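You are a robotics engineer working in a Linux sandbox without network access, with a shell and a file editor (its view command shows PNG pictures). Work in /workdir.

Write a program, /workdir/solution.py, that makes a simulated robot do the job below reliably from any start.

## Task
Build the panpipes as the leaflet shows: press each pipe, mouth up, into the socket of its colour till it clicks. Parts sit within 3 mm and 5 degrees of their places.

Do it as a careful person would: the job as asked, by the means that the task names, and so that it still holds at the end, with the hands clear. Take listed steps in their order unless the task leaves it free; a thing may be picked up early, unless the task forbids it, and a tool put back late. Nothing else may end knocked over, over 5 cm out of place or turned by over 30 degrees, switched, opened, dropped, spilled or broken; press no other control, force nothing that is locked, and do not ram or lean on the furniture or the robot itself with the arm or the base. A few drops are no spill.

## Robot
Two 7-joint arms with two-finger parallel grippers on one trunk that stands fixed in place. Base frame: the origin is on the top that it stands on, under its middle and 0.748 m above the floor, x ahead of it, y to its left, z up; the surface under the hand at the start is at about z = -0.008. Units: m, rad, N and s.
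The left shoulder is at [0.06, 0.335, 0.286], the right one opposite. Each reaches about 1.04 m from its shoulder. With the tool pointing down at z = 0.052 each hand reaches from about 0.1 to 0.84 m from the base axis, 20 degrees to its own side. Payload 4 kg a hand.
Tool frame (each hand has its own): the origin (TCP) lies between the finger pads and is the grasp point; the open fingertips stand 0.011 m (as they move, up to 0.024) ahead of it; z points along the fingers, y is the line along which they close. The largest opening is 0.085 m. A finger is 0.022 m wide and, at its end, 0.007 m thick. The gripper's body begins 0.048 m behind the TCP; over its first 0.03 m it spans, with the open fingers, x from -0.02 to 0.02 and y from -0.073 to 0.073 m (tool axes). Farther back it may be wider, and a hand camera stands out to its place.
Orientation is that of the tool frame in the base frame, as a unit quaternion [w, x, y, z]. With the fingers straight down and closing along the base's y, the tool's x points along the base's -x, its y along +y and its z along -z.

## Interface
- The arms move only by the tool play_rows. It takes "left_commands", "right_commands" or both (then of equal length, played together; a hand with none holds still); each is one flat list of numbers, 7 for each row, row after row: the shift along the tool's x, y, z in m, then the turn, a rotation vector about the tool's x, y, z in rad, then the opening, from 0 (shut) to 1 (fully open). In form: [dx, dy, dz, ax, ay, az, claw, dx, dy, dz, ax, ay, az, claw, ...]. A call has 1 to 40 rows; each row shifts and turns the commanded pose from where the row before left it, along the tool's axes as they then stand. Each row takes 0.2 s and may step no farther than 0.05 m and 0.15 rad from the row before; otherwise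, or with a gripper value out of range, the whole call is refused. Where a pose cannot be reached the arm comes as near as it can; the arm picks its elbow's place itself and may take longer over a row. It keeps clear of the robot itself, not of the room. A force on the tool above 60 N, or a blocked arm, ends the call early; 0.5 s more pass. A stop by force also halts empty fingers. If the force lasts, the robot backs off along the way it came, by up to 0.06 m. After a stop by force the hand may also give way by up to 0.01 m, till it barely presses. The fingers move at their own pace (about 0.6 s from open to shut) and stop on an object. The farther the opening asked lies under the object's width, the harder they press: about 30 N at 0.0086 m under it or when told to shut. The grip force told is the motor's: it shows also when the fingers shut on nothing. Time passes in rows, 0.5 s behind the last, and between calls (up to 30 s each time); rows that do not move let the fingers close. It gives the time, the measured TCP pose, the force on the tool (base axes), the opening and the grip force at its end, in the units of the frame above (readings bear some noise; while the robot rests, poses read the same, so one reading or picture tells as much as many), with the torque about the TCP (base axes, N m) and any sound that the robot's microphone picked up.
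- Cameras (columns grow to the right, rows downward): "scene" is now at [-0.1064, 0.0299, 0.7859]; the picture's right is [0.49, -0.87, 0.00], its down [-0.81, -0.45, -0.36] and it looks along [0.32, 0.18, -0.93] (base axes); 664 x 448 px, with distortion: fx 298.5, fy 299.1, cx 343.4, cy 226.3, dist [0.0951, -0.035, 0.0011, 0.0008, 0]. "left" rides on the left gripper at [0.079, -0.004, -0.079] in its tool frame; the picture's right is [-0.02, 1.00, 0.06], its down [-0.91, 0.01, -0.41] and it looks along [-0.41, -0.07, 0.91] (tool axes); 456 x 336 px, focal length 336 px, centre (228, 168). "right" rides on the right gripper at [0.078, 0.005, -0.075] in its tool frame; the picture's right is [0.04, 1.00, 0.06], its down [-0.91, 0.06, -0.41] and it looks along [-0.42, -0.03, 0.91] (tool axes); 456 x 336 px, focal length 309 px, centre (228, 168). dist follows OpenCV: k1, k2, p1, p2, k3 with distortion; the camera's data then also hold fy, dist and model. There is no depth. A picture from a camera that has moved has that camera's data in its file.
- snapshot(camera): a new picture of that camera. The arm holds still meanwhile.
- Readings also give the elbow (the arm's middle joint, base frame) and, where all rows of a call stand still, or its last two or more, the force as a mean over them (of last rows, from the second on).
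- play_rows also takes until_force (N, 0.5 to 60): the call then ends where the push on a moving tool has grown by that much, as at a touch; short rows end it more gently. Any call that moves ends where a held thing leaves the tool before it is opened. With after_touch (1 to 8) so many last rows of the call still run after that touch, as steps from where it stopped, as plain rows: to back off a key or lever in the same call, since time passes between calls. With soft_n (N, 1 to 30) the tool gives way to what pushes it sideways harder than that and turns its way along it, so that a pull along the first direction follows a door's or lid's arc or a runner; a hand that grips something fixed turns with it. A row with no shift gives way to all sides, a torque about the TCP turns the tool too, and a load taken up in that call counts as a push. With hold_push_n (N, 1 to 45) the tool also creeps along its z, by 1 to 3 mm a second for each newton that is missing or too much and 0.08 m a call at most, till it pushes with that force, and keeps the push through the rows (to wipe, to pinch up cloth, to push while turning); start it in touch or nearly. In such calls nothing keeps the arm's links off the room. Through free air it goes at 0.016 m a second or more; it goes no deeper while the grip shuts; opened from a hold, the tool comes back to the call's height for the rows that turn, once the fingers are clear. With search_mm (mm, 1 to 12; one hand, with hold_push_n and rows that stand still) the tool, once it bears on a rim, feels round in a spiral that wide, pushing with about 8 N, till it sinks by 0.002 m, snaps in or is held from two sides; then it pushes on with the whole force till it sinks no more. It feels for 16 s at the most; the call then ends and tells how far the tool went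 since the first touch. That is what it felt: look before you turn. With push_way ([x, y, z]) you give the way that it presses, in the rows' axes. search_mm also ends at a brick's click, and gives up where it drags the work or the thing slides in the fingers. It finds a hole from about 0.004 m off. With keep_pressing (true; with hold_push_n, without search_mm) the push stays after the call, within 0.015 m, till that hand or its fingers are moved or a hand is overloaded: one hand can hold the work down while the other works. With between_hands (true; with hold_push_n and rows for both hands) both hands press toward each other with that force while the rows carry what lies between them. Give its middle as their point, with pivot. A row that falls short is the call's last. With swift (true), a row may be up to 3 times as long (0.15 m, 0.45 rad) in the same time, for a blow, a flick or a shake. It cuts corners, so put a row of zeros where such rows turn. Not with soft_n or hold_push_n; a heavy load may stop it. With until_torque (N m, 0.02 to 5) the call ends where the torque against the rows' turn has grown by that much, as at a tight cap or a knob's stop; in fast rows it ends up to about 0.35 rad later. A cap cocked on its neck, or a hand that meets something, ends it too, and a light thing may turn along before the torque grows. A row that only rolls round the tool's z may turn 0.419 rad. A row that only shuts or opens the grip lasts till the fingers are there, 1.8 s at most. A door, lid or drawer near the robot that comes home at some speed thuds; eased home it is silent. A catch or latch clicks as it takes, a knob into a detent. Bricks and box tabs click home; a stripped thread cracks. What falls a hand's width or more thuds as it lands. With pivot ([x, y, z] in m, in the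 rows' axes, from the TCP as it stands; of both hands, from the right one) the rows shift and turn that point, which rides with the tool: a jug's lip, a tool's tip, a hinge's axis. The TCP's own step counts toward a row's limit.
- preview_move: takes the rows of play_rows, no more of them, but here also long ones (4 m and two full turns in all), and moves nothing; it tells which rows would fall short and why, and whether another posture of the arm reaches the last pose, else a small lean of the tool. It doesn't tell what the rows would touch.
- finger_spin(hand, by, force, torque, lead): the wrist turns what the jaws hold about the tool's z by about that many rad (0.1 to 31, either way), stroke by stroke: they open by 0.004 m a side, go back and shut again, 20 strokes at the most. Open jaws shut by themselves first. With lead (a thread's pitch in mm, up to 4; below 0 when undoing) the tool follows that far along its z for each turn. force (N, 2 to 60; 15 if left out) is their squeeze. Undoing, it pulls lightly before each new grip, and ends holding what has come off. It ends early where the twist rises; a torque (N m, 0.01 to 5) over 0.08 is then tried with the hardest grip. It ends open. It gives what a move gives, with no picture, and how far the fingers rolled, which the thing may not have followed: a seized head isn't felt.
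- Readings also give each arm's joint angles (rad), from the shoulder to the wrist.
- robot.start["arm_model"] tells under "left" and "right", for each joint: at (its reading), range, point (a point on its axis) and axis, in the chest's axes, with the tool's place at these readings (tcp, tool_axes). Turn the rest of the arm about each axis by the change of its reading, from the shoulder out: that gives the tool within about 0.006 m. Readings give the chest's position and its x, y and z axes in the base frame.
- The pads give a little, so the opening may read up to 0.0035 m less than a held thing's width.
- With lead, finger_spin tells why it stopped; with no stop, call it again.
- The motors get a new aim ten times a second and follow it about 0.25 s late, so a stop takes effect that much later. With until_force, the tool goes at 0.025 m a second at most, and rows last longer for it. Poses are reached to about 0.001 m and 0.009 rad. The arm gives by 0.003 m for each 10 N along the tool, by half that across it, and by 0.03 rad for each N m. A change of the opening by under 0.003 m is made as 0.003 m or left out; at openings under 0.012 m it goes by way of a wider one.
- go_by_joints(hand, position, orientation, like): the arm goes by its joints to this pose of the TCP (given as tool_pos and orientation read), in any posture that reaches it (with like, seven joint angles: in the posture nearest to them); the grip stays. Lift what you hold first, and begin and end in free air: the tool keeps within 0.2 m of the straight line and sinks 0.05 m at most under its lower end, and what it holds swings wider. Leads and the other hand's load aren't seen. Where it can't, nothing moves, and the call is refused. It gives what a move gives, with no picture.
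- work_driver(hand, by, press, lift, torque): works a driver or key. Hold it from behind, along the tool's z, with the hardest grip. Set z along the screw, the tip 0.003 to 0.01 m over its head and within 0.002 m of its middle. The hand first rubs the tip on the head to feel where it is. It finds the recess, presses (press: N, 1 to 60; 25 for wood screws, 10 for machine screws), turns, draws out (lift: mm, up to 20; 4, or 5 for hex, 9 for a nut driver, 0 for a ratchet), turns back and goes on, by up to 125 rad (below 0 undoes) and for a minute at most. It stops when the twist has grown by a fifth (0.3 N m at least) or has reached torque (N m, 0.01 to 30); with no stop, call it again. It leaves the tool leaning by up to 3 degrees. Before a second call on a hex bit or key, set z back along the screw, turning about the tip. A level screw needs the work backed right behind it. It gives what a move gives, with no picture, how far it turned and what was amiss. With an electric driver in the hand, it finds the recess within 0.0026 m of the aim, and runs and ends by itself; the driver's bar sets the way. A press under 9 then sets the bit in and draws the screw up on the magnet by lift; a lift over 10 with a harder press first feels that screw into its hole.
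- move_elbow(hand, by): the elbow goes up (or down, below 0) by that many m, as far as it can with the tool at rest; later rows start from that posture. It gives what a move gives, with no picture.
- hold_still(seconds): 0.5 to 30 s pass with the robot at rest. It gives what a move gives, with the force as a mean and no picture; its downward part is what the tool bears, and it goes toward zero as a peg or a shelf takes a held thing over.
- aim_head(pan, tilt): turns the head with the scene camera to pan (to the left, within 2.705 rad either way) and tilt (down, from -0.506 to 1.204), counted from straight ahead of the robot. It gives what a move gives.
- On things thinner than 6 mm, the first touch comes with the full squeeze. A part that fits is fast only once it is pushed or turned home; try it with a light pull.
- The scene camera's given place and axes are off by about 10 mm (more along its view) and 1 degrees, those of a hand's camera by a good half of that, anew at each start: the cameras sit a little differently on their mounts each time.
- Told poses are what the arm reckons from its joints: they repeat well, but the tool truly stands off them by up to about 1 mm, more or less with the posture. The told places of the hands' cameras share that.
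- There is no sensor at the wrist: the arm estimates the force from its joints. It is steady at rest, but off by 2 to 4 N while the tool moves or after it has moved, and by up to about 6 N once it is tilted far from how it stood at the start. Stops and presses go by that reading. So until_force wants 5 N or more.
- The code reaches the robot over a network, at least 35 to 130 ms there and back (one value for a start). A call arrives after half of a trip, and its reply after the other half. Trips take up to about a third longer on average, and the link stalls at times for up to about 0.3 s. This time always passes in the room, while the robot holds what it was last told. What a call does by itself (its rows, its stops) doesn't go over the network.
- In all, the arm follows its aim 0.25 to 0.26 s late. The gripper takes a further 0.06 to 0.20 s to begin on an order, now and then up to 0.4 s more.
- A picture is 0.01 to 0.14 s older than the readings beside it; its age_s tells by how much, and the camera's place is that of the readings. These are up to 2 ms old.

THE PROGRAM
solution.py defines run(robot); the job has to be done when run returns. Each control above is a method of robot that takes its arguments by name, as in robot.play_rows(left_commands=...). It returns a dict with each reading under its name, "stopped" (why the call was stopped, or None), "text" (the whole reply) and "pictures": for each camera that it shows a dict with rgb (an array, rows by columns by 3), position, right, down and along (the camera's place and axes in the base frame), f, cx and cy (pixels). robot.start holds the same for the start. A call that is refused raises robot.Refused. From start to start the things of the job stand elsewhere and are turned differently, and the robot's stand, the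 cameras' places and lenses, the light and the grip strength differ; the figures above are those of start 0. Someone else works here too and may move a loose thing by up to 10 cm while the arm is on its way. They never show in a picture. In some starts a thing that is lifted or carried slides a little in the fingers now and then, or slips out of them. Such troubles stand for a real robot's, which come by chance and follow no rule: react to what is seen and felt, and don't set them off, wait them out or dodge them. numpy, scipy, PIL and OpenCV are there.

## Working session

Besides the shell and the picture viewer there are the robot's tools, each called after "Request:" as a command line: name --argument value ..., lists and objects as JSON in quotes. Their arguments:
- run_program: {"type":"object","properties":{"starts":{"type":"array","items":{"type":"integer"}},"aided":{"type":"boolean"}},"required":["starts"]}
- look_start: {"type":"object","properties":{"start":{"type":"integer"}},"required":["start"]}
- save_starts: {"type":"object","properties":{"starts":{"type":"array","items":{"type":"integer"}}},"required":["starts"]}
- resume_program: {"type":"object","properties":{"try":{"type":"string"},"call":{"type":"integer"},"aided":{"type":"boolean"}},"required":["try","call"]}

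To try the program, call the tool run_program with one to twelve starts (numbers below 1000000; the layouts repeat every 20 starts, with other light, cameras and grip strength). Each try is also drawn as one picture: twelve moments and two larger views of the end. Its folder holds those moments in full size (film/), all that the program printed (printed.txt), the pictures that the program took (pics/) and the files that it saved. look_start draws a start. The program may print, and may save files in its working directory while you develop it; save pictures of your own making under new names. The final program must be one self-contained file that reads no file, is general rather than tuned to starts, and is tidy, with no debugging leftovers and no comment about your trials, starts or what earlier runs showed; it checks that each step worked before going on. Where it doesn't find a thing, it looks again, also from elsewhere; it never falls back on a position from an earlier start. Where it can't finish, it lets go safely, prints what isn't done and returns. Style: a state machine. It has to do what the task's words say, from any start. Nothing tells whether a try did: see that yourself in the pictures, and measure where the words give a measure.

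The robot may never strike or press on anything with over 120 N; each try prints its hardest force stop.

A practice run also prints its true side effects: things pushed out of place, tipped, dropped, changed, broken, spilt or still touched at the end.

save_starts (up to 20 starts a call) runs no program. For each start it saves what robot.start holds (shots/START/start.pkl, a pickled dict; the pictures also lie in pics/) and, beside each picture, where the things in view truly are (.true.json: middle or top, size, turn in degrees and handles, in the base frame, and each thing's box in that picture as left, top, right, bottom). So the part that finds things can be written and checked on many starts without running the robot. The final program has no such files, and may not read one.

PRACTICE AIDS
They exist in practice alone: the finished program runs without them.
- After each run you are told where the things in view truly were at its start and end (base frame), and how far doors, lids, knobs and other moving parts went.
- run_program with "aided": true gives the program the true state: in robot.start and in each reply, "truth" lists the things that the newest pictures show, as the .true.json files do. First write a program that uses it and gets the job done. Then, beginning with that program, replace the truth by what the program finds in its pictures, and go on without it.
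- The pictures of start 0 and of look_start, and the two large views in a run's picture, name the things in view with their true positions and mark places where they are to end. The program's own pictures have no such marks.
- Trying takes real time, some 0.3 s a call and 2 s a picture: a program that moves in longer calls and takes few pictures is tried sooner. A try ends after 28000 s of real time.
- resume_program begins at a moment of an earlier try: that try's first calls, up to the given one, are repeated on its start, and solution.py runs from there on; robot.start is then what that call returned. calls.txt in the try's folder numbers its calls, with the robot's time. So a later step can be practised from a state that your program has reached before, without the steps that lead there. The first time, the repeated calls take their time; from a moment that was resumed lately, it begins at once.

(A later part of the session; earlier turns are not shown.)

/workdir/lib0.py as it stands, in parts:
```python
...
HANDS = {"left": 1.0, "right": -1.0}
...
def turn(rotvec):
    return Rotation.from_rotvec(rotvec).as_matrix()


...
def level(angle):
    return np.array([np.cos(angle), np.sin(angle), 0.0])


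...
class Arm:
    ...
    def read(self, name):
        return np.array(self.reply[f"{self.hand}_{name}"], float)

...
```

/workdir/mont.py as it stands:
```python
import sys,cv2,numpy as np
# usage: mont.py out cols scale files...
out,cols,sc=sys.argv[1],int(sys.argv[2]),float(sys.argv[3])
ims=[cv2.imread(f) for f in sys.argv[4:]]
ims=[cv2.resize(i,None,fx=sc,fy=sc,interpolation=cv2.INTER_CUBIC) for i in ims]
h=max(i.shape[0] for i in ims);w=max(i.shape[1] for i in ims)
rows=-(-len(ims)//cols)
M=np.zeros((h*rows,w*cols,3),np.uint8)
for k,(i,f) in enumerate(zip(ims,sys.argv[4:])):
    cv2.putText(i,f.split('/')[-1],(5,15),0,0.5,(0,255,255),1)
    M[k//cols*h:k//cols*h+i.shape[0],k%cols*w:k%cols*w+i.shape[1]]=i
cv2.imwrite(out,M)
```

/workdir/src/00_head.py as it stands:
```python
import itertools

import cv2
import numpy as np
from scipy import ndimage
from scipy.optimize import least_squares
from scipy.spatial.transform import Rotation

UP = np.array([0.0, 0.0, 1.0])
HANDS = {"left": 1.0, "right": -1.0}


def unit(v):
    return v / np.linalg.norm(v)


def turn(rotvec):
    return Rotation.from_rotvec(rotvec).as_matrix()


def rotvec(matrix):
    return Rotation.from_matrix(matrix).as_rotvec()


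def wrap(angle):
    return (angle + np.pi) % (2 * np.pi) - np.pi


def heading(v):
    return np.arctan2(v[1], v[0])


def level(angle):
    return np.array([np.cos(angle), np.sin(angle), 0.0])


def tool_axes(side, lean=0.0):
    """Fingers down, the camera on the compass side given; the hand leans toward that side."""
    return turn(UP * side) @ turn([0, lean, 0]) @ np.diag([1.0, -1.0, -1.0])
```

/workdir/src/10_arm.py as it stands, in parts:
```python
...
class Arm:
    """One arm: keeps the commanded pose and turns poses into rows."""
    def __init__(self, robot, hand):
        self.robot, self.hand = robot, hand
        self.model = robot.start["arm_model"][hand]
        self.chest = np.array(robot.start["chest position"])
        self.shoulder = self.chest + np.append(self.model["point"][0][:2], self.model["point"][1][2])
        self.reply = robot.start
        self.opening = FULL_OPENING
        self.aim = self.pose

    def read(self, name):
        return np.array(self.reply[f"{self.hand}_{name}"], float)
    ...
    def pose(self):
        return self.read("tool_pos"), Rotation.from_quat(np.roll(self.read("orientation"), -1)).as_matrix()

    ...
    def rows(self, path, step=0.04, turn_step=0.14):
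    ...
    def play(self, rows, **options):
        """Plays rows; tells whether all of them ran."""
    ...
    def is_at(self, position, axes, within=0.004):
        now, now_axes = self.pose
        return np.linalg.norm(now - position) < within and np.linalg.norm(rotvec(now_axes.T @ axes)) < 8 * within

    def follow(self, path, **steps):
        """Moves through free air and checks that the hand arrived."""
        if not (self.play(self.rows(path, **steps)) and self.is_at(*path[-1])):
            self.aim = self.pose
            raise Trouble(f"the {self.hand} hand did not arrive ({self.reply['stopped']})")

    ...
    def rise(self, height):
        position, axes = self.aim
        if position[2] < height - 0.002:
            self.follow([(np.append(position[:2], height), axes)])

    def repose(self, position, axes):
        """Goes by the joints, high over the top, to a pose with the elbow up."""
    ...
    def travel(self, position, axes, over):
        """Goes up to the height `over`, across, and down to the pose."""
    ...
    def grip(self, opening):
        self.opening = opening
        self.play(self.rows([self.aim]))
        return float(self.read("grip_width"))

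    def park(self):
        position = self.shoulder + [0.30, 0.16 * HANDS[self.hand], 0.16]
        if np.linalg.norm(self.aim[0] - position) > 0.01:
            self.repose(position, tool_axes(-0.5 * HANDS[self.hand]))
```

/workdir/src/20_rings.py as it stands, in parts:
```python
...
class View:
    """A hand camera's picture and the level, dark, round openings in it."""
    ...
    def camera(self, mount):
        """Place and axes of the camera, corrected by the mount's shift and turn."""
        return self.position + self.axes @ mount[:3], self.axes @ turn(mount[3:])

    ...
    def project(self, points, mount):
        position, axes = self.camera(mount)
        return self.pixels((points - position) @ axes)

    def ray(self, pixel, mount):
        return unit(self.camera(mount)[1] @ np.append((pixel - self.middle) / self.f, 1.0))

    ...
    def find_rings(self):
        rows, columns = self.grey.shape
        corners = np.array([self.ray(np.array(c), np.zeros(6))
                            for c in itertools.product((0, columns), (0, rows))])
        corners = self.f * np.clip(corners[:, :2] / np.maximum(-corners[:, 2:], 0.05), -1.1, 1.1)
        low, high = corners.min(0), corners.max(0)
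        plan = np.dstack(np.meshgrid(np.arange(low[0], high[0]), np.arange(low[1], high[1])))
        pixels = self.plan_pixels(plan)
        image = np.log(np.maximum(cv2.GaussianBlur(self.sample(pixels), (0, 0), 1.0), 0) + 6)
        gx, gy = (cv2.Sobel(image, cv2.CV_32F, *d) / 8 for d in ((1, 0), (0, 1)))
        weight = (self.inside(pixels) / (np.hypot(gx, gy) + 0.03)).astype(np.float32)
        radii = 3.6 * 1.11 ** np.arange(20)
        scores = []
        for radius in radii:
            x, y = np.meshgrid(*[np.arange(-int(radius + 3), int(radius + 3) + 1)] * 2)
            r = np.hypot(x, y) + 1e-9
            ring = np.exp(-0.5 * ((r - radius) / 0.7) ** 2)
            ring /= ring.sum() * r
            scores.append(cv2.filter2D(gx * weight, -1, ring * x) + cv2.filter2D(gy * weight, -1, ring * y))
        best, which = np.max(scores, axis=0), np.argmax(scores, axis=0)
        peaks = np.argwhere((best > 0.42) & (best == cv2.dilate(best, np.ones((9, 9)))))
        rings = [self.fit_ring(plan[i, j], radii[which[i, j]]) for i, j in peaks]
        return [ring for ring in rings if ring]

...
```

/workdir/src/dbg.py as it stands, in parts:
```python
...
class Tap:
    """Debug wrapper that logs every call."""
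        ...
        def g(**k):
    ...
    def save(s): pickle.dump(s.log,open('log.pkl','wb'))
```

View /workdir/runs/007_start0/rings.png

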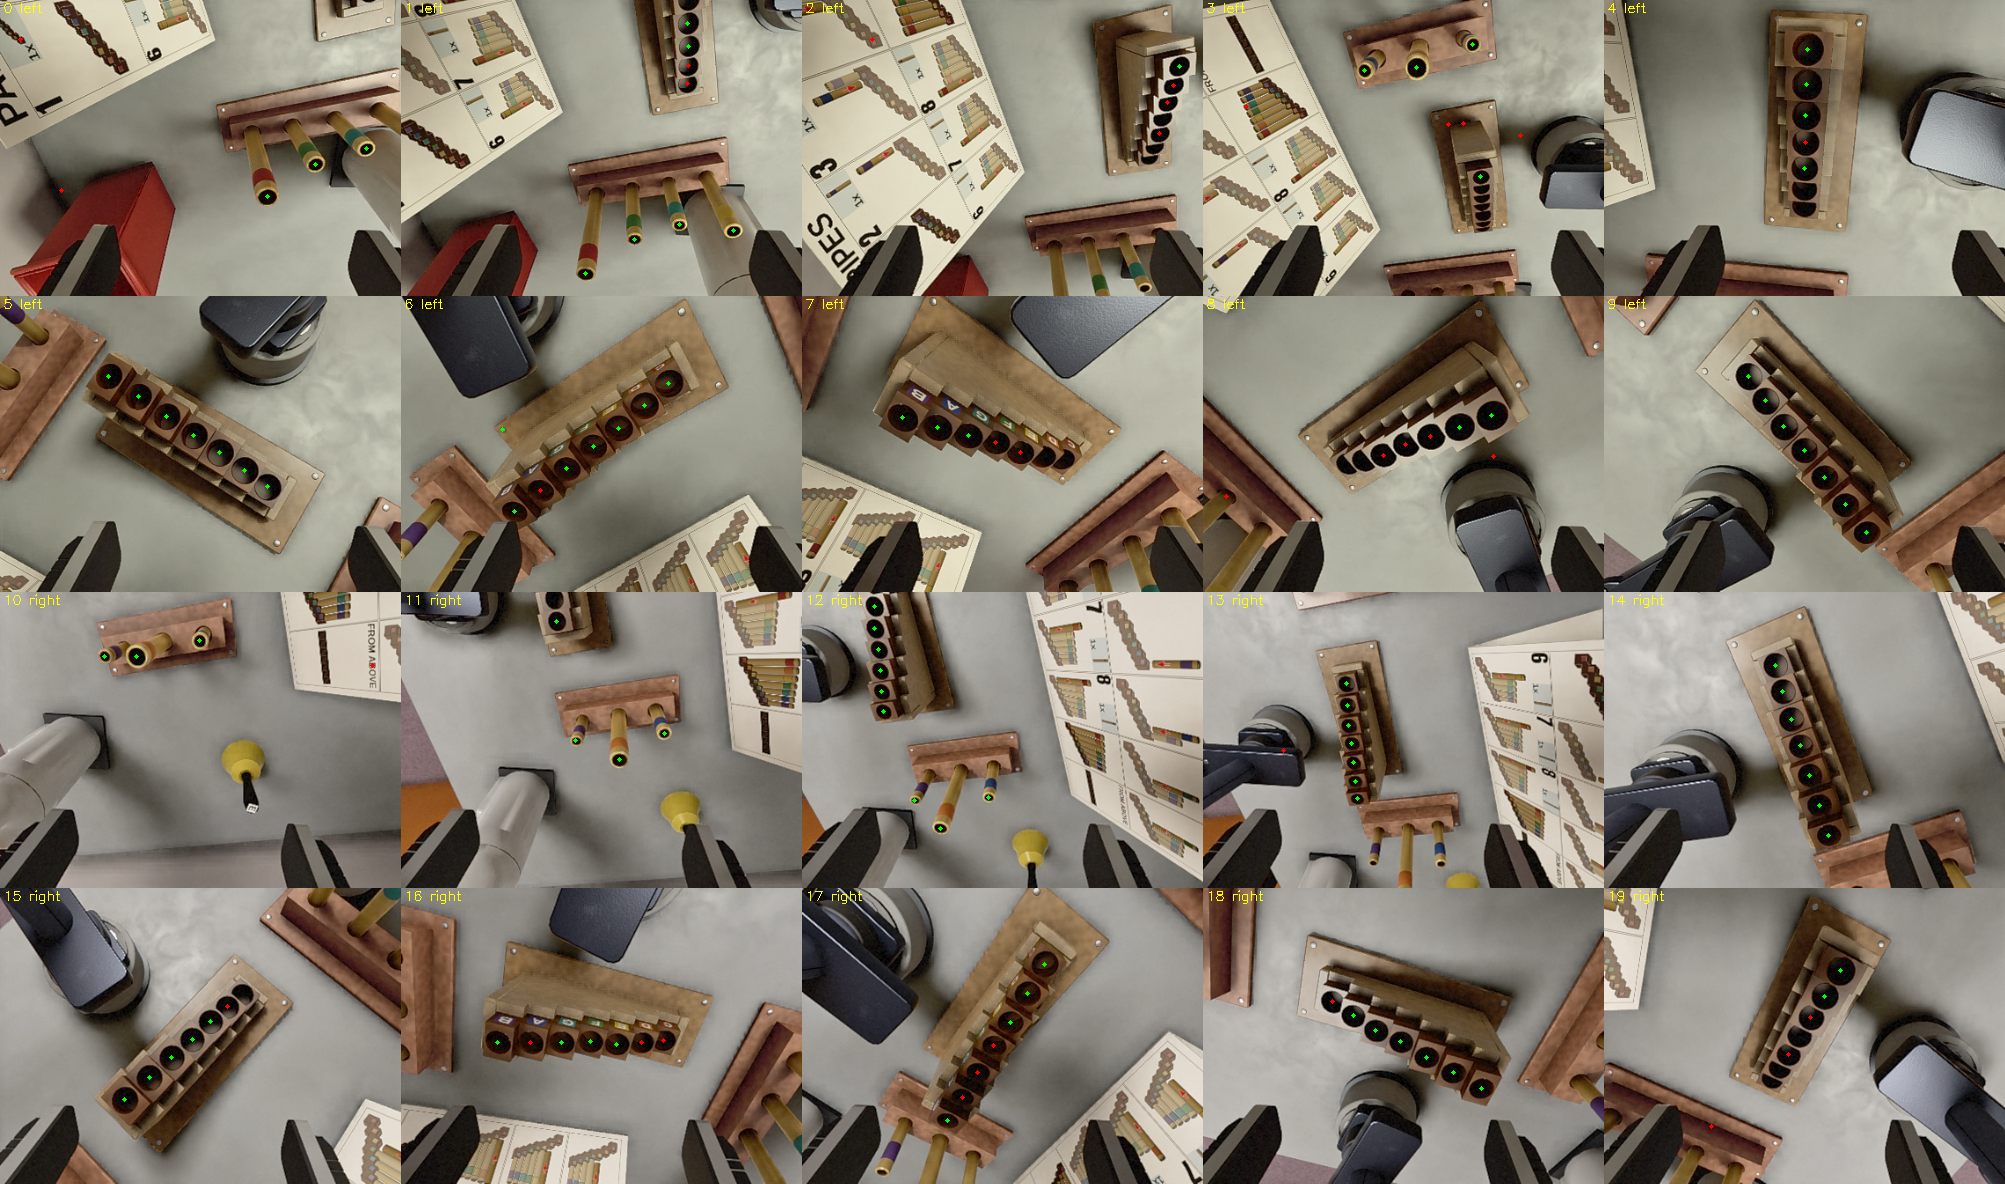

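```bash
cd /workdir; cat > src/30_chart.py <<'E'

class Mark:
    """A level round opening in the room: a pipe's mouth or a socket."""

    def __init__(self, at, radius):
        self.at, self.radius = at, radius


class Chart:
    """The marks seen so far, fitted together with the errors of both cameras' mounts."""

    def __init__(self):
        self.views, self.marks = [], []
        self.mounts = {hand: np.zeros(9) for hand in HANDS}
        self.doubt = {hand: 0.02 for hand in HANDS}

    def misses(self, view, marks):
        """For each mark and ring: how far the ring's ray passes the mark, if their sizes agree."""
        if not (marks and view.rings):
            return np.ones((len(marks), len(view.rings)))
        mount = self.mounts[view.hand]
        rays = np.array([view.ray(ring["pixel"], mount) for ring in view.rings])
        offsets = np.array([mark.at for mark in marks]) - view.camera(mount)[0]
        sizes = np.outer(-offsets[:, 2] / [mark.radius for mark in marks], [ring["spread"] for ring in view.rings])
        return np.where(abs(sizes - 1) < 0.17, np.linalg.norm(np.cross(offsets[:, None], rays), axis=2), 1.0)

    def link(self, view):
        """Ties the rings to marks wherever only one pairing is possible."""
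        near = self.misses(view, self.marks) < self.doubt[view.hand]
        for ring, column in zip(view.rings, near.T):
            ring["explained"] = column.any()
            if column.sum() == 1 and near[column].sum() == 1:
                ring["mark"] = self.marks[column.argmax()]
            elif ring.get("mark") not in itertools.compress(self.marks, column):
                ring["mark"] = None

    def sightings(self, mark):
        return [(view, ring) for view in self.views for ring in view.rings if ring["mark"] is mark]

    def cross(self, sightings):
        """The mark in which the rays of these rings meet."""
        origins = np.array([view.camera(self.mounts[view.hand])[0] for view, _ in sightings])
        rays = np.array([view.ray(ring["pixel"], self.mounts[view.hand]) for view, ring in sightings])
        across = np.eye(3) - rays[:, :, None] * rays[:, None, :]
        at = np.linalg.lstsq(across.sum(0), np.einsum("nij,nj->i", across, origins), rcond=None)[0]
        radii = (origins[:, 2] - at[2]) * [ring["spread"] for _, ring in sightings]
        miss = np.linalg.norm(np.cross(at - origins, rays), axis=1).max()
        sound = (miss < 0.002 and 0.01 < at[2] < 0.25 and 0.0035 < radii.min()
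                 and radii.max() < min(0.014, 1.15 * radii.min()) and (rays @ rays.T).min() < 0.985)
        return (Mark(at, radii.mean()), miss) if sound else (None, None)

    def discover(self, hand):
        """New marks from rings that several of this hand's pictures agree on."""
        views = [view for view in self.views if view.hand == hand]
        spare = [(view, ring) for view in views for ring in view.rings if not ring["explained"]]
        offers = []
        for pair in itertools.combinations([s for s in spare if s[1]["support"] > 0.8], 2):
            mark, miss = self.cross(pair) if pair[0][0] is not pair[1][0] else (None, None)
            if mark:
                votes = sum((self.misses(view, [mark]) < 0.003).any() for view in views)
                offers.append((-votes, miss, mark, pair))
        for _, _, mark, pair in sorted(offers, key=lambda offer: offer[:2]):
            if (not any(ring["mark"] for _, ring in pair)
                    and all(np.linalg.norm((mark.at - old.at)[:2]) > 0.013 for old in self.marks)):
                self.marks.append(mark)
                for view in views:
                    for ring in itertools.compress(view.rings, self.misses(view, [mark])[0] < 0.003):
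                        ring["mark"] = mark

    def adjust(self):
        """Bundle adjustment of the marks and the mounts."""
        used = [(view, [ring for ring in view.rings if ring["mark"]]) for view in self.views]
        used = [(view, list(HANDS).index(view.hand), [self.marks.index(ring["mark"]) for ring in rings],
                 np.array([ring["pixel"] for ring in rings]),
                 np.array([[0.3 + 3 * (1 - ring["support"])] for ring in rings])) for view, rings in used if rings]
        spread = np.repeat([0.005, 0.008, 0.0006], 3)

        def misses(x):
            mounts, points = x[:18].reshape(2, 9), x[18:].reshape(-1, 3)
            pixels = np.concatenate([((view.project(points[which], mounts[hand]) - seen) / noise).ravel()
                                     for view, hand, which, seen, noise in used])
            return np.append(pixels / (1 + (pixels / 2) ** 2) ** 0.25, mounts / spread)

        fit = least_squares(misses, np.concatenate([*self.mounts.values(), *[mark.at for mark in self.marks]]),
                            x_scale=0.005, max_nfev=30)
        covariance = np.linalg.pinv(fit.jac.T @ fit.jac)
        aim_error = np.array([[1, 0, 0, 0, 0.25, 0], [0, 1, 0, -0.25, 0, 0], [0, 0, 0.4, 0, 0, 0.1]])
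        for i, hand in enumerate(HANDS):
            self.mounts[hand] = fit.x[9 * i:9 * i + 9]
            block = covariance[9 * i:9 * i + 6, 9 * i:9 * i + 6]
            self.doubt[hand] = min(0.02, 0.003 + 3 * np.sqrt(np.trace(aim_error @ block @ aim_error.T)))
        for mark, at in zip(self.marks, fit.x[18:].reshape(-1, 3)):
            mark.at = at
            mark.radius = np.median([ring["spread"] * (view.camera(self.mounts[view.hand])[0][2] - at[2])
                                     for view, ring in self.sightings(mark)])

    def add(self, view):
        view.rings = view.find_rings()
        self.views.append(view)
        for _ in range(2):
            for old in self.views:
                self.link(old)
            for mark in [mark for mark in self.marks if len(self.sightings(mark)) < 2]:
                self.forget(mark)
            self.discover(view.hand)
            if self.marks:
                self.adjust()

    def forget(self, mark):
        for _, ring in self.sightings(mark):
            ring["mark"] = None
        self.marks.remove(mark)

E
python3 - <<'E'
s=open('src/20_rings.py').read()
s=s.replace("return self.position + self.axes @ mount[:3], self.axes @ turn(mount[3:])","return self.position + self.axes @ mount[:3] + mount[6:], self.axes @ turn(mount[3:6])").replace("np.zeros(6)","np.zeros(9)").replace("corrected by the mount's shift and turn.","corrected by its shift, its turn and its arm's offset.")
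open('src/20_rings.py','w').write(s)
E
cat src/00_head.py src/10_arm.py src/20_rings.py src/30_chart.py > lib0.py
cat > t_chart.py <<'E'
import pickle,sys,time
from lib0 import *
np.set_printoptions(suppress=True,linewidth=200)
View.find_rings=lambda s:s.rings
for d in sys.argv[1:]:
    log=pickle.load(open(d+'/log.pkl','rb'));T={t['name']:t for t in log[0][2]['truth']}
    V=pickle.load(open(d+'/V.pkl','rb'));c=Chart();t=time.time();o=[]
    for v in V:
        c.add(v);o.append('%d/%.1f'%(len(c.marks),c.doubt[v.hand]*1e3))
    print(d,' '.join(o),'t',round(time.time()-t,1))
    for h in HANDS: print(h,(c.mounts[h]*1e3).round(1))
    sh=T['panpipe shoe'];u=level(np.radians(sh['yaw']));L=T['red banded pipe']['size'][2]
    for m in sorted(c.marks,key=lambda m:m.at[1]):
        S=c.sightings(m);e=np.array([v.project(m.at,c.mounts[v.hand])-g['pixel'] for v,g in S])
        n=min([n for n in T if 'banded' in n],key=lambda n:np.linalg.norm(m.at[:2]-T[n]['centre'][:2]))
        dd=m.at-[*T[n]['centre'][:2],T[n]['foot_top_z'][1]]
        if np.linalg.norm(dd)<.02: s=f"{n[:6]} err {(dd*1e3).round(1)} r/R {2*m.radius/T[n]['size'][0]:.2f}"
        else:
            q=m.at-sh['centre'];s=f"along/L {q@u/L:.3f} across {np.cross(u,q)[2]*1e3:.1f} belowtop/L {(sh['foot_top_z'][1]-m.at[2])/L:.3f} r/L {m.radius/L:.4f}"
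        print('  ',(m.at*1e3).round(1),'r %.1f n %d rms %.2f'%(m.radius*1e3,len(S),np.sqrt((e**2).mean())),np.median([g['rim'] for v,g in S],0).round(),s)
E
python3 t_chart.py runs/007_start{0,1,3,12}
```

```text
runs/007_start0 0/20.0 3/20.0 3/20.0 4/20.0 6/18.6 8/6.7 10/4.2 10/4.1 10/3.9 10/3.7 10/20.0 13/7.4 13/7.0 13/6.9 13/6.3 13/4.2 13/3.7 13/3.6 13/3.6 13/3.5 t 2.6
left [ 1.5 -0.6  5.4 -8.  -2.1  7.  -0.1  0.  -0.5]
right [ 4.3 -3.5  0.8 -6.9  4.3  6.7  0.1 -0.   0.5]
   [ 172.3 -166.8  105.9] r 5.3 n 4 rms 0.10 [147. 119.  76.] purple err [ 0.3  0.2 -0.1] r/R 0.66
   [ 225.7 -156.   168.1] r 7.5 n 4 rms 0.05 [184. 153.  96.] orange err [-0.3 -0.   0.1] r/R 0.71
   [ 279.1 -145.1  117. ] r 5.8 n 4 rms 0.08 [175. 142.  85.] blue b err [ 0.1 -0.1  0. ] r/R 0.68
   [155.7 -27.2 123.4] r 9.0 n 17 rms 0.16 [62. 37. 18.] along/L 0.382 across 0.4 belowtop/L -0.002 r/L 0.0497
   [151.6  -6.8 112.2] r 9.5 n 15 rms 0.17 [63. 37. 20.] along/L 0.268 across 0.3 belowtop/L 0.059 r/L 0.0519
   [147.3  14.3  99.8] r 9.9 n 15 rms 0.15 [73. 44. 23.] along/L 0.149 across 0.2 belowtop/L 0.128 r/L 0.0541
   [142.9  36.3  85.7] r 10.3 n 14 rms 0.18 [67. 42. 24.] along/L 0.026 across 0.0 belowtop/L 0.205 r/L 0.0564
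   [138.3  59.1  78. ] r 10.6 n 16 rms 0.19 [89. 62. 42.] along/L -0.101 across -0.2 belowtop/L 0.247 r/L 0.0585
   [133.5  82.7  61.1] r 11.0 n 11 rms 0.17 [105.  77.  59.] along/L -0.234 across -0.4 belowtop/L 0.340 r/L 0.0606
   [128.5 107.2  42.1] r 11.5 n 9 rms 0.13 [97. 78. 59.] along/L -0.371 across -0.7 belowtop/L 0.445 r/L 0.0632
   [141.1 255.  130.6] r 6.2 n 2 rms 0.08 [209. 178. 121.] teal b err [ 0.1 -0.   0.6] r/R 0.69
   [194.3 265.9 144.5] r 6.7 n 2 rms 0.07 [158. 133.  84.] green  err [ 0.3 -0.1  0.5] r/R 0.71
   [247.6 276.9 187.2] r 8.1 n 2 rms 0.11 [137. 111.  62.] red ba err [-0.4 -0.1  0.2] r/R 0.77
runs/007_start1 0/20.0 4/20.0 5/20.0 6/20.0 6/20.0 9/5.7 11/4.0 11/4.0 11/3.9 11/3.8 11/3.7 11/20.0 14/20.0 14/7.1 14/7.1 14/6.0 14/4.4 14/3.8 14/3.8 14/3.7 14/3.6 14/3.6 t 3.8
left [ 0.4 -2.3  2.1 -3.1  1.4 -5.3  0.2 -0.  -0.2]
right [-2.7 -1.2  3.2 -4.4 -6.4 -6.4 -0.2  0.   0.2]
   [ 252.4 -188.7  120.7] r 4.5 n 3 rms 0.13 [74. 56. 25.] teal b err [ 0.4 -0.7 -0.3] r/R 0.56
   [ 300.5 -180.4  155.6] r 6.0 n 4 rms 0.10 [104.  84.  36.] orange err [ 0.5  0.6 -0.4] r/R 0.67
   [ 348.7 -172.6  140.6] r 5.5 n 3 rms 0.07 [86. 65. 28.] yellow err [ 0.7  0.4 -0.4] r/R 0.61
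   [233.9 -41.9 115.6] r 8.0 n 19 rms 0.21 [43. 24. 15.] along/L 0.386 across 1.1 belowtop/L -0.003 r/L 0.0493
   [230.9 -23.6 105.5] r 8.4 n 18 rms 0.18 [43. 23. 14.] along/L 0.272 across 0.9 belowtop/L 0.059 r/L 0.0515
   [227.8  -4.6  94.1] r 8.7 n 16 rms 0.20 [47. 28. 16.] along/L 0.153 across 0.9 belowtop/L 0.128 r/L 0.0535
   [224.5  15.2  81.8] r 9.0 n 16 rms 0.20 [49. 28. 16.] along/L 0.031 across 0.7 belowtop/L 0.204 r/L 0.0555
   [221.2  35.7  74.9] r 9.5 n 19 rms 0.14 [59. 34. 23.] along/L -0.097 across 0.7 belowtop/L 0.246 r/L 0.0584
   [217.6  57.   59.9] r 9.6 n 13 rms 0.20 [62. 38. 24.] along/L -0.229 across 0.5 belowtop/L 0.338 r/L 0.0587
   [214.1  79.1  43.3] r 10.2 n 10 rms 0.13 [60. 41. 28.] along/L -0.366 across 0.4 belowtop/L 0.440 r/L 0.0628
   [185.5 226.1  99.9] r 4.9 n 3 rms 0.08 [188. 151.  98.] purple err [ 0.5  0.1 -0.1] r/R 0.66
   [233.6 234.  110.2] r 5.3 n 3 rms 0.10 [158. 126.  79.] blue b err [0.6 0.  0.2] r/R 0.71
   [281.4 242.3 133.3] r 6.3 n 2 rms 0.01 [126.  98.  56.] green  err [ 0.4  0.3 -0.7] r/R 0.74
   [329.6 250.1 172.4] r 7.4 n 2 rms 0.06 [121.  95.  58.] red ba err [0.6 0.1 0.4] r/R 0.78
runs/007_start3 0/20.0 3/20.0 4/20.0 4/20.0 6/13.5 8/5.2 9/4.2 9/4.0 10/4.0 10/3.9 10/3.9 10/20.0 13/9.1 13/7.4 14/7.0 14/5.7 14/4.2 14/3.7 14/3.7 14/3.6 14/3.5 14/3.5 t 4.8
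left [-0.7  2.4  9.5  5.8  8.1  7.9  0.   0.2 -0.3]
right [-6.3 -3.2 -2.4 -7.1  7.7 -6.4 -0.  -0.2  0.3]
   [ 263.8 -257.2  189.6] r 8.0 n 2 rms 0.06 [138. 106.  63.] red ba err [-0.2  0.8 -0.4] r/R 0.73
   [ 209.7 -244.9  170.1] r 7.4 n 2 rms 0.00 [176. 139.  87.] orange err [-0.3  0.1 -0.9] r/R 0.71
   [ 155.9 -232.4  107.2] r 5.3 n 2 rms 0.06 [166. 126.  74.] purple err [-0.1  0.6 -0.8] r/R 0.63
   [198.7 -99.5 125.2] r 9.2 n 17 rms 0.26 [59. 32. 15.] along/L 0.381 across -0.4 belowtop/L -0.001 r/L 0.0496
   [203.5 -78.9 114. ] r 9.6 n 19 rms 0.24 [54. 30. 14.] along/L 0.267 across -0.5 belowtop/L 0.060 r/L 0.0521
   [208.4 -57.5 101.3] r 10.0 n 17 rms 0.22 [67. 38. 19.] along/L 0.148 across -0.5 belowtop/L 0.128 r/L 0.0542
   [213.5 -35.3  87.1] r 10.4 n 17 rms 0.21 [59. 34. 15.] along/L 0.025 across -0.5 belowtop/L 0.205 r/L 0.0563
   [218.7 -12.3  79.3] r 10.8 n 17 rms 0.25 [77. 45. 23.] along/L -0.103 across -0.6 belowtop/L 0.247 r/L 0.0583
   [224.2  11.6  62.2] r 11.2 n 13 rms 0.29 [79. 46. 24.] along/L -0.236 across -0.6 belowtop/L 0.340 r/L 0.0604
   [229.9  36.3  43.3] r 11.7 n 10 rms 0.28 [66. 41. 25.] along/L -0.373 across -0.6 belowtop/L 0.441 r/L 0.0634
   [409.7 140.3 145.6] r 6.9 n 3 rms 0.12 [120.  87.  41.] green  err [-0.3  0.3 -0.4] r/R 0.73
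   [355.6 152.6 153.7] r 7.4 n 4 rms 0.16 [156. 111.  56.] yellow err [-0.4  0.6 -0.3] r/R 0.74
   [301.5 165.1 119. ] r 6.0 n 4 rms 0.19 [155. 114.  60.] blue b err [-0.5  0.1 -0. ] r/R 0.71
   [247.5 177.4 131.8] r 6.4 n 4 rms 0.19 [167. 123.  67.] teal b err [-0.5  0.4 -0.2] r/R 0.72
runs/007_start12 0/20.0 4/20.0 4/20.0 4/20.0 9/18.5 9/6.5 11/4.1 11/4.0 11/3.9 11/3.7 11/20.0 14/8.7 14/7.2 14/6.9 14/6.2 14/4.2 14/3.6 14/3.6 14/3.5 14/3.5 t 4.1
left [ -6.4   4.9  -4.8  -0.7  -2.7 -11.5  -0.   -0.1  -0.3]
right [-3.8  0.2  2.1 -0.9  0.5  2.4  0.   0.1  0.3]
   [ 212.8 -228.1  155.3] r 7.4 n 2 rms 0.21 [135. 110.  64.] yellow err [-0.2 -0.1 -0.7] r/R 0.74
   [ 158.5 -224.9  172.3] r 7.8 n 2 rms 0.21 [149. 126.  75.] orange err [-0.5  0.1 -0.7] r/R 0.78
   [ 104.3 -221.5  110.9] r 5.7 n 2 rms 0.21 [130. 107.  69.] purple err [-0.7  0.5 -0.1] r/R 0.71
   [123.7 -82.5 127.9] r 9.1 n 16 rms 0.34 [50. 23. 12.] along/L 0.382 across 0.4 belowtop/L 0.001 r/L 0.0503
   [124.9 -61.8 116.7] r 9.5 n 17 rms 0.31 [48. 26. 13.] along/L 0.269 across 0.4 belowtop/L 0.062 r/L 0.0524
   [126.1 -40.3 103.9] r 10.0 n 16 rms 0.29 [53. 29. 18.] along/L 0.150 across 0.5 belowtop/L 0.132 r/L 0.0547
   [127.4 -18.   90.1] r 10.4 n 15 rms 0.27 [53. 29. 21.] along/L 0.027 across 0.7 belowtop/L 0.208 r/L 0.0569
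   [128.7   5.2  82.5] r 10.8 n 16 rms 0.22 [68. 40. 30.] along/L -0.100 across 0.7 belowtop/L 0.250 r/L 0.0592
   [130.   29.1  66. ] r 11.2 n 10 rms 0.20 [77. 48. 35.] along/L -0.232 across 0.8 belowtop/L 0.341 r/L 0.0614
   [131.4  53.9  47.4] r 11.6 n 10 rms 0.21 [79. 55. 43.] along/L -0.368 across 0.9 belowtop/L 0.443 r/L 0.0638
   [289.4 188.5 191.4] r 8.3 n 3 rms 0.18 [112.  74.  42.] red ba err [ 0.4 -0.5 -0.6] r/R 0.79
   [235.2 191.5 148.3] r 6.9 n 4 rms 0.15 [141. 108.  62.] green  err [ 0.2 -0.5 -0.7] r/R 0.72
   [180.9 194.5 121.5] r 6.0 n 4 rms 0.13 [170. 138.  88.] blue b err [ 0.9 -0.5 -0.5] r/R 0.70
   [126.6 197.4 134. ] r 6.3 n 3 rms 0.24 [208. 186. 137.] teal b err [ 0.6  0.4 -1. ] r/R 0.70
```

```bash
cd /workdir; python3 - <<'E'
s=open('src/10_arm.py').read()
s=s.replace('''        self.aim = self.pose
        if not self.is_at(position, axes, 0.01):
            raise''','''        self.aim = position, axes
        if self.reply["stopped"] or not self.is_at(position, axes):
            self.aim = self.pose
            raise''')
s=s.replace("self.shoulder + [0.30, 0.16 * HANDS[self.hand], 0.16]","self.shoulder + [0.28, -0.01 * HANDS[self.hand], 0.16]").replace("tool_axes(-0.5 * HANDS[self.hand])","tool_axes(-0.8 * HANDS[self.hand])")
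open('src/10_arm.py','w').write(s)
E
cat > src/x_phys.py <<'E'

def run(robot):
    robot=Tap(robot)
    try: go(robot)
    finally: robot.save()
NAMES='purple blue teal green yellow orange red'.split()
def go(robot):
    arms={h:Arm(robot,h) for h in HANDS}
    T=dict(robot.truth);sh=T['panpipe shoe'];L=T['red banded pipe']['size'][2];u=level(np.radians(sh['yaw']))
    S=[np.array([*sh['centre'][:2],sh['foot_top_z'][1]])+u*a*L-UP*b*L for a,b in zip([0.382,0.268,0.149,0.026,-0.101,-0.234,-0.371],[0,.06,.128,.205,.247,.34,.444])]
    for a in arms.values(): a.park()
    a=arms['right']
    def tr(n):
        robot.snapshot(camera='right'); t=robot.truth[n+' banded pipe']; print('TRUTH',n,t['centre'],t['tilt'],t['foot_top_z'],robot.truth['panpipe shoe']['centre'])
    for k,offs in ((2,[(3,0),(2,0),(0,3),(0,2)]),(4,[]),(5,[(-3,0),(-2,0),(3,0),(2,0),(0,3),(0,2)])):
        n=NAMES[k];t=T[n+' banded pipe'];top=np.array([*t['centre'][:2],t['foot_top_z'][1]]);ln=t['size'][2]
        print('=====',n,'socket',S[k].round(4),'len',ln)
        R=tool_axes(heading(u)+np.pi/2+0.5)
        a.opening=0.035
        a.travel(top+UP*0.04,R,0.27); a.follow([(top-UP*0.005,R)],step=0.015)
        a.grip(0); tr(n)
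        a.follow([(top+UP*0.04,R)],step=0.015)
        R=tool_axes(heading(-u)); e=S[k]+UP*(ln-0.005)
        print('entry z',e[2])
        a.travel(e+UP*0.006,R,0.22+ln); tr(n)
        for o in offs:
            o=np.array([*o,0])*1e-3
            a.follow([(e+o+UP*0.006,R)])
            a.play(a.rows([(e+o-UP*0.008,R)],step=0.002),until_force=6); print('OFFSET',o,'depth',round((e[2]-a.pose[0][2])*1e3,1))
            a.follow([(e+o+UP*0.006,R)],step=0.005)
        if offs: tr(n)
        a.follow([(e+UP*0.006,R)])
        a.play(a.rows([(e-UP*0.035,R)],step=0.002),until_force=6);print('depth',round((e[2]-a.pose[0][2])*1e3,1)); tr(n)
        if k==2:
            for i in range(9):
                a.play(a.rows([(a.aim[0]-UP*0.0015,a.aim[1])]))
                if a.read('force')[2]>40: break
        elif k==4:
            a.play(a.rows([a.aim]*10),hold_push_n=30)
        else:
            a.play(a.rows([(a.aim[0]-UP*0.02,R)],step=0.002),until_force=25)
        tr(n)
        a.follow([(a.pose[0]+UP*0.0005,a.aim[1])])
        a.grip(0.035); a.rise(0.27); tr(n)
    a.park()
    l=arms['left']; l.opening=0.035
    l.travel(np.array([0.33,0.10,0.42]),tool_axes(0),0.42)
    a.repose(np.array([0.30,-0.16,0.50]),np.array([[0,0,1.],[1,0,0],[0,1,0]]).T)
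    robot.snapshot(camera='right')
    l.travel(np.array([0.33,0.10,0.32]),tool_axes(0),0.32);robot.snapshot(camera='right')
E
cat src/00_head.py src/10_arm.py src/20_rings.py src/dbg.py src/x_phys.py > solution.py
```

```text
(no output)
```

Request:
run_program --starts '[1]' --aided true

```text
start 1: the program crashed; ended at 76 s after 59 calls; force stops 0; side effects: none; picture: runs/008_start1/film.png
truly, at the start (base frame, m): red banded pipe middle [0.329, 0.25, 0.091], turned -81.0 degrees; orange banded pipe middle [0.3, -0.181, 0.082], turned -81.0 degrees; yellow banded pipe middle [0.348, -0.173, 0.075], turned -81.0 degrees; green banded pipe middle [0.281, 0.242, 0.072], turned -81.0 degrees; teal banded pipe middle [0.252, -0.188, 0.065], turned -81.0 degrees; blue banded pipe middle [0.233, 0.234, 0.06], turned -81.0 degrees; purple banded pipe middle [0.185, 0.226, 0.055], turned -81.0 degrees; leaflet middle [0.498, -0.041, 0.136], turned -80.0 degrees; panpipe shoe middle [0.223, 0.02, 0.065], turned -81.0 degrees; storage tub middle [0.389, 0.547, 0.098], turned 167.0 degrees
truly, at the end (base frame, m): red banded pipe middle [0.329, 0.25, 0.091], turned -81.0 degrees; orange banded pipe middle [0.3, -0.181, 0.082], turned -81.0 degrees; yellow banded pipe middle [0.22, 0.036, 0.121], turned -19.0 degrees; green banded pipe middle [0.281, 0.242, 0.072], turned -81.0 degrees; teal banded pipe middle [0.227, -0.004, 0.131], turned -26.0 degrees; blue banded pipe middle [0.233, 0.234, 0.06], turned -81.0 degrees; purple banded pipe middle [0.185, 0.226, 0.055], turned -81.0 degrees; panpipe shoe middle [0.223, 0.02, 0.065], turned -81.0 degrees; leaflet middle [0.498, -0.041, 0.136], turned -80.0 degrees; storage tub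 middle [0.389, 0.547, 0.098], turned 167.0 degrees
ellow [0.348, -0.172, 0.075] 0 [0.009, 0.141] [0.223, 0.02, 0.065]
 # 48 60.4 play r [0.3462, -0.1733, 0.1805] F [1.2, 1.1, -0.8] T [-0.06, 0.13, -0.01] w 0.0177 58.9 q [0.22, 0.24, -0.33, 2.06, 0.09, 0.86, 0.05]  
entry z 0.200739
 # 50 64.6 play r [0.2196, 0.0368, 0.2065] F [1.6, 1.0, 0.2] T [0.04, 0.06, 0.19] w 0.0177 58.6 q [0.69, 0.4, -0.64, 1.8, 0.27, 1.03, 0.3]  
 # 51 snap right
TRUTH yellow [0.22, 0.038, 0.146] 1 [0.08, 0.212] [0.223, 0.02, 0.065]
 # 52 65.8 play r [0.2198, 0.0364, 0.2067] F [1.8, 1.3, 0.4] T [0.0, 0.13, 0.14] w 0.0177 58.5 q [0.69, 0.4, -0.64, 1.8, 0.27, 1.03, 0.3]  
 # 53 69.3 play r [0.2198, 0.0359, 0.1814] F [0.4, 0.5, 1.4] T [-0.16, -0.14, 0.1] w 0.0177 58.6 q [0.71, 0.44, -0.62, 1.83, 0.31, 0.97, 0.26] {'until_force': 6} ["stopped in row 15 (right hand): the force on the tool changed by as much as was asked; the commanded pose now lies on the row's line, as far along as the tool got"]
depth 19.3
 # 54 snap right
TRUTH yellow [0.22, 0.037, 0.121] 1 [0.055, 0.187] [0.223, 0.02, 0.065]
 # 55 72.0 play r [0.2202, 0.037, 0.1811] F [-0.9, -5.6, 29.7] T [-0.63, 0.24, 0.05] w 0.0177 59.1 q [0.72, 0.44, -0.61, 1.83, 0.31, 0.97, 0.26] {'hold_push_n': 30} 
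 # 56 snap right
TRUTH yellow [0.22, 0.037, 0.121] 1 [0.055, 0.187] [0.223, 0.02, 0.065]
 # 57 72.8 play r [0.2199, 0.0376, 0.1811] F [-0.5, -6.4, 30.6] T [-0.73, 0.14, 0.01] w 0.0177 59.0 q [0.72, 0.44, -0.61, 1.83, 0.31, 0.98, 0.26]  
 # 58 74.8 play r [0.2196, 0.0377, 0.1814] F [0.6, 0.7, 1.1] T [-0.11, -0.08, 0.15] w 0.0348 0.1 q [0.72, 0.44, -0.61, 1.82, 0.31, 0.98, 0.26]  
 # 59 76.2 play r [0.2209, 0.0363, 0.257] F [0.0, 0.9, -0.1] T [-0.23, -0.09, 0.0] w 0.0348 0.1 q [0.66, 0.34, -0.66, 1.7, 0.22, 1.18, 0.35]  
Traceback (most recent call last):
  File "solution.py", line 337, in run
    try: go(robot)
         ~~^^^^^^^
  File "solution.py", line 377, in go
    a.grip(0.035); a.rise(0.27); tr(n)
                   ~~~~~~^^^^^^
  File "solution.py", line 168, in rise
    self.follow([(np.append(position[:2], height), axes)])
    ~~~~~~~~~~~^^^^^^^^^^^^^^^^^^^^^^^^^^^^^^^^^^^^^^^^^^^
  File "solution.py", line 154, in follow
    raise Trouble(f"the {self.hand} hand did not arrive ({self.reply['stopped']})")
<run_path>.Trouble: the right hand did not arrive (None)
```

```bash
cd /workdir; cat > pr.sh <<'E'
#!/bin/bash
# compact view of a printed log
sed -e 's/ q \[[^]]*\]//' -e "s/(right hand): the force on the tool changed by as much as was asked/FORCE/;s/(left hand): the force on the tool changed by as much as was asked/FORCE/;s/; the commanded pose now lies on the row's line, as far along as the tool got/ online/" "$1/printed.txt"
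E
chmod +x pr.sh; ./pr.sh runs/008_start1 | head -58 | cut -c1-260; python3 mont.py /tmp/m.png 4 1.1 $(ls runs/008_start1/pics/*_right.png | sed -n 2,9p)
```

```text
 # 1 5.7 go_b l [0.34, 0.32, 0.4455] F [-0.2, 0.5, -0.5] T [-0.02, -0.06, -0.03] w 0.0853 0.1  
 # 2 6.4 play r [0.3652, -0.0903, 0.3605] F [2.0, -0.9, -0.9] T [0.07, 0.11, 0.11] w 0.0853 0.0  
 # 3 11.9 go_b r [0.34, -0.3201, 0.4457] F [2.3, 1.6, 1.2] T [-0.1, 0.26, -0.12] w 0.0853 0.0  
===== teal socket [ 0.2268 -0.004   0.0941] len 0.112
 # 5 15.2 play r [0.2518, -0.1876, 0.1611] F [0.7, 1.7, 1.2] T [-0.12, -0.05, 0.12] w 0.0348 0.0  
 # 6 16.5 play r [0.2514, -0.1882, 0.1156] F [1.4, -0.7, 1.5] T [0.16, 0.03, 0.08] w 0.0348 0.0  
 # 7 17.7 play r [0.2521, -0.1881, 0.1157] F [1.2, 0.5, 1.6] T [0.04, -0.08, -0.03] w 0.0159 58.9  
 # 8 snap right
TRUTH teal [0.252, -0.188, 0.065] 0 [0.009, 0.121] [0.223, 0.02, 0.065]
 # 9 19.0 play r [0.2517, -0.1884, 0.1614] F [1.5, 1.1, -0.9] T [-0.16, 0.14, 0.08] w 0.0159 58.6  
entry z 0.20113599999999998
 # 11 23.2 play r [0.226, -0.0038, 0.2063] F [1.6, 0.7, -0.2] T [0.01, 0.04, 0.03] w 0.0159 59.0  
 # 12 snap right
TRUTH teal [0.226, -0.004, 0.156] 0 [0.1, 0.212] [0.223, 0.02, 0.065]
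 # 13 24.1 play r [0.2294, -0.0038, 0.2064] F [1.5, 0.5, 0.8] T [0.06, 0.06, -0.09] w 0.0159 58.7  
 # 14 25.9 play r [0.2297, -0.004, 0.2001] F [1.1, 0.7, 2.2] T [-0.01, 0.1, 0.1] w 0.0159 58.1 {'until_force': 6} ["stopped in row 6 FORCE online"]
OFFSET [0.003 0.    0.   ] depth 1.0
 # 15 26.8 play r [0.2297, -0.0036, 0.2071] F [1.0, 0.0, 0.5] T [0.05, -0.14, 0.02] w 0.0159 59.0  
 # 16 27.6 play r [0.2284, -0.0039, 0.207] F [1.6, 0.8, 0.4] T [0.0, -0.04, 0.04] w 0.0159 58.3  
 # 17 29.8 play r [0.2281, -0.004, 0.1929] F [-0.6, 0.7, 2.4] T [-0.04, -0.05, 0.01] w 0.0159 58.2 {'until_force': 6} 
OFFSET [0.002 0.    0.   ] depth 8.2
 # 18 31.0 play r [0.2285, -0.0042, 0.2071] F [0.2, 0.6, -0.1] T [-0.04, -0.16, 0.02] w 0.0159 58.7  
 # 19 31.7 play r [0.2262, -0.0007, 0.2071] F [2.4, -0.1, 1.1] T [0.1, 0.32, 0.07] w 0.0159 58.7  
 # 20 33.6 play r [0.2262, -0.0012, 0.2007] F [1.7, 0.4, 1.1] T [0.09, 0.15, 0.16] w 0.0159 58.9 {'until_force': 6} ["stopped in row 6 FORCE online"]
OFFSET [0.    0.003 0.   ] depth 0.4
 # 21 34.6 play r [0.2274, -0.0011, 0.2069] F [0.9, 0.4, 1.4] T [0.06, -0.04, -0.1] w 0.0159 58.8  
 # 22 35.3 play r [0.2273, -0.0011, 0.2066] F [0.9, 0.4, 1.4] T [0.05, -0.05, -0.09] w 0.0159 59.2  
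 # 23 37.2 play r [0.2273, -0.0017, 0.2004] F [0.5, 1.2, 2.6] T [-0.06, 0.02, 0.09] w 0.0159 58.9 {'until_force': 6} ["stopped in row 6 FORCE online"]
OFFSET [0.    0.002 0.   ] depth 0.7
 # 24 38.2 play r [0.2264, -0.0019, 0.2072] F [0.2, 0.6, 0.7] T [-0.03, -0.11, 0.02] w 0.0159 58.6  
 # 25 snap right
TRUTH teal [0.226, -0.002, 0.157] 1 [0.101, 0.213] [0.224, 0.02, 0.065]
 # 26 39.0 play r [0.2265, -0.0044, 0.2073] F [0.2, 2.2, 0.5] T [-0.2, 0.07, 0.16] w 0.0159 59.4  
 # 27 42.6 play r [0.2272, -0.0041, 0.1813] F [0.0, 0.1, 0.9] T [-0.01, -0.12, -0.07] w 0.0159 58.5 {'until_force': 6} ["stopped in row 15 FORCE online"]
depth 19.8
 # 28 snap right
TRUTH teal [0.227, -0.004, 0.131] 0 [0.075, 0.187] [0.223, 0.02, 0.065]
 # 29 43.5 play r [0.2272, -0.0041, 0.1812] F [-0.1, 0.1, 3.1] T [-0.05, -0.08, -0.06] w 0.0159 59.0  
 # 30 44.3 play r [0.227, -0.0039, 0.1812] F [0.2, -1.1, 7.3] T [-0.15, -0.09, -0.04] w 0.0159 58.7  
 # 31 45.0 play r [0.2272, -0.0038, 0.1812] F [-0.3, -1.6, 9.8] T [-0.19, -0.08, -0.05] w 0.0159 58.9  
 # 32 45.8 play r [0.2272, -0.0037, 0.1811] F [-0.9, -2.4, 14.4] T [-0.17, -0.04, 0.03] w 0.0159 58.2  
 # 33 46.6 play r [0.2268, -0.0036, 0.1811] F [0.3, -2.7, 16.2] T [-0.27, -0.13, -0.06] w 0.0159 58.7  
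 # 34 47.4 play r [0.2273, -0.0034, 0.181] F [-0.9, -3.5, 21.4] T [-0.35, -0.03, -0.03] w 0.0159 59.0  
 # 35 48.1 play r [0.2271, -0.0034, 0.181] F [0.0, -4.0, 23.5] T [-0.4, -0.06, -0.01] w 0.0159 59.4  
 # 36 48.9 play r [0.2273, -0.0032, 0.1809] F [-1.4, -5.3, 28.7] T [-0.4, 0.02, -0.01] w 0.0159 58.1  
 # 37 49.7 play r [0.2271, -0.0034, 0.1809] F [-0.3, -4.3, 30.3] T [-0.49, 0.07, -0.07] w 0.0159 58.8  
 # 38 snap right
TRUTH teal [0.227, -0.004, 0.131] 0 [0.075, 0.187] [0.223, 0.02, 0.065]
 # 39 50.6 play r [0.2268, -0.0038, 0.1811] F [1.8, 0.5, 1.9] T [-0.33, 0.13, -0.02] w 0.0159 58.7  
 # 40 51.8 play r [0.2265, -0.0031, 0.1813] F [0.4, 1.0, 0.6] T [-0.12, 0.08, -0.08] w 0.0351 0.0  
 # 41 53.1 play r [0.2268, -0.0034, 0.2701] F [0.9, 1.2, 0.7] T [-0.16, -0.01, -0.04] w 0.0351 0.0  
 # 42 snap right
TRUTH teal [0.227, -0.004, 0.131] 0 [0.075, 0.187] [0.223, 0.02, 0.065]
===== yellow socket [0.2204 0.0363 0.0747] len 0.131
 # 44 56.6 play r [0.3465, -0.173, 0.1799] F [1.0, -0.1, 1.0] T [0.17, -0.01, 0.09] w 0.0351 0.0  
 # 45 57.7 play r [0.3473, -0.1728, 0.1351] F [0.4, -0.5, 1.3] T [0.03, 0.08, 0.1] w 0.0351 0.1  
 # 46 58.9 play r [0.3473, -0.1729, 0.1353] F [0.4, -0.5, 1.6] T [0.05, 0.09, 0.12] w 0.0177 58.8  
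 # 47 snap right
```

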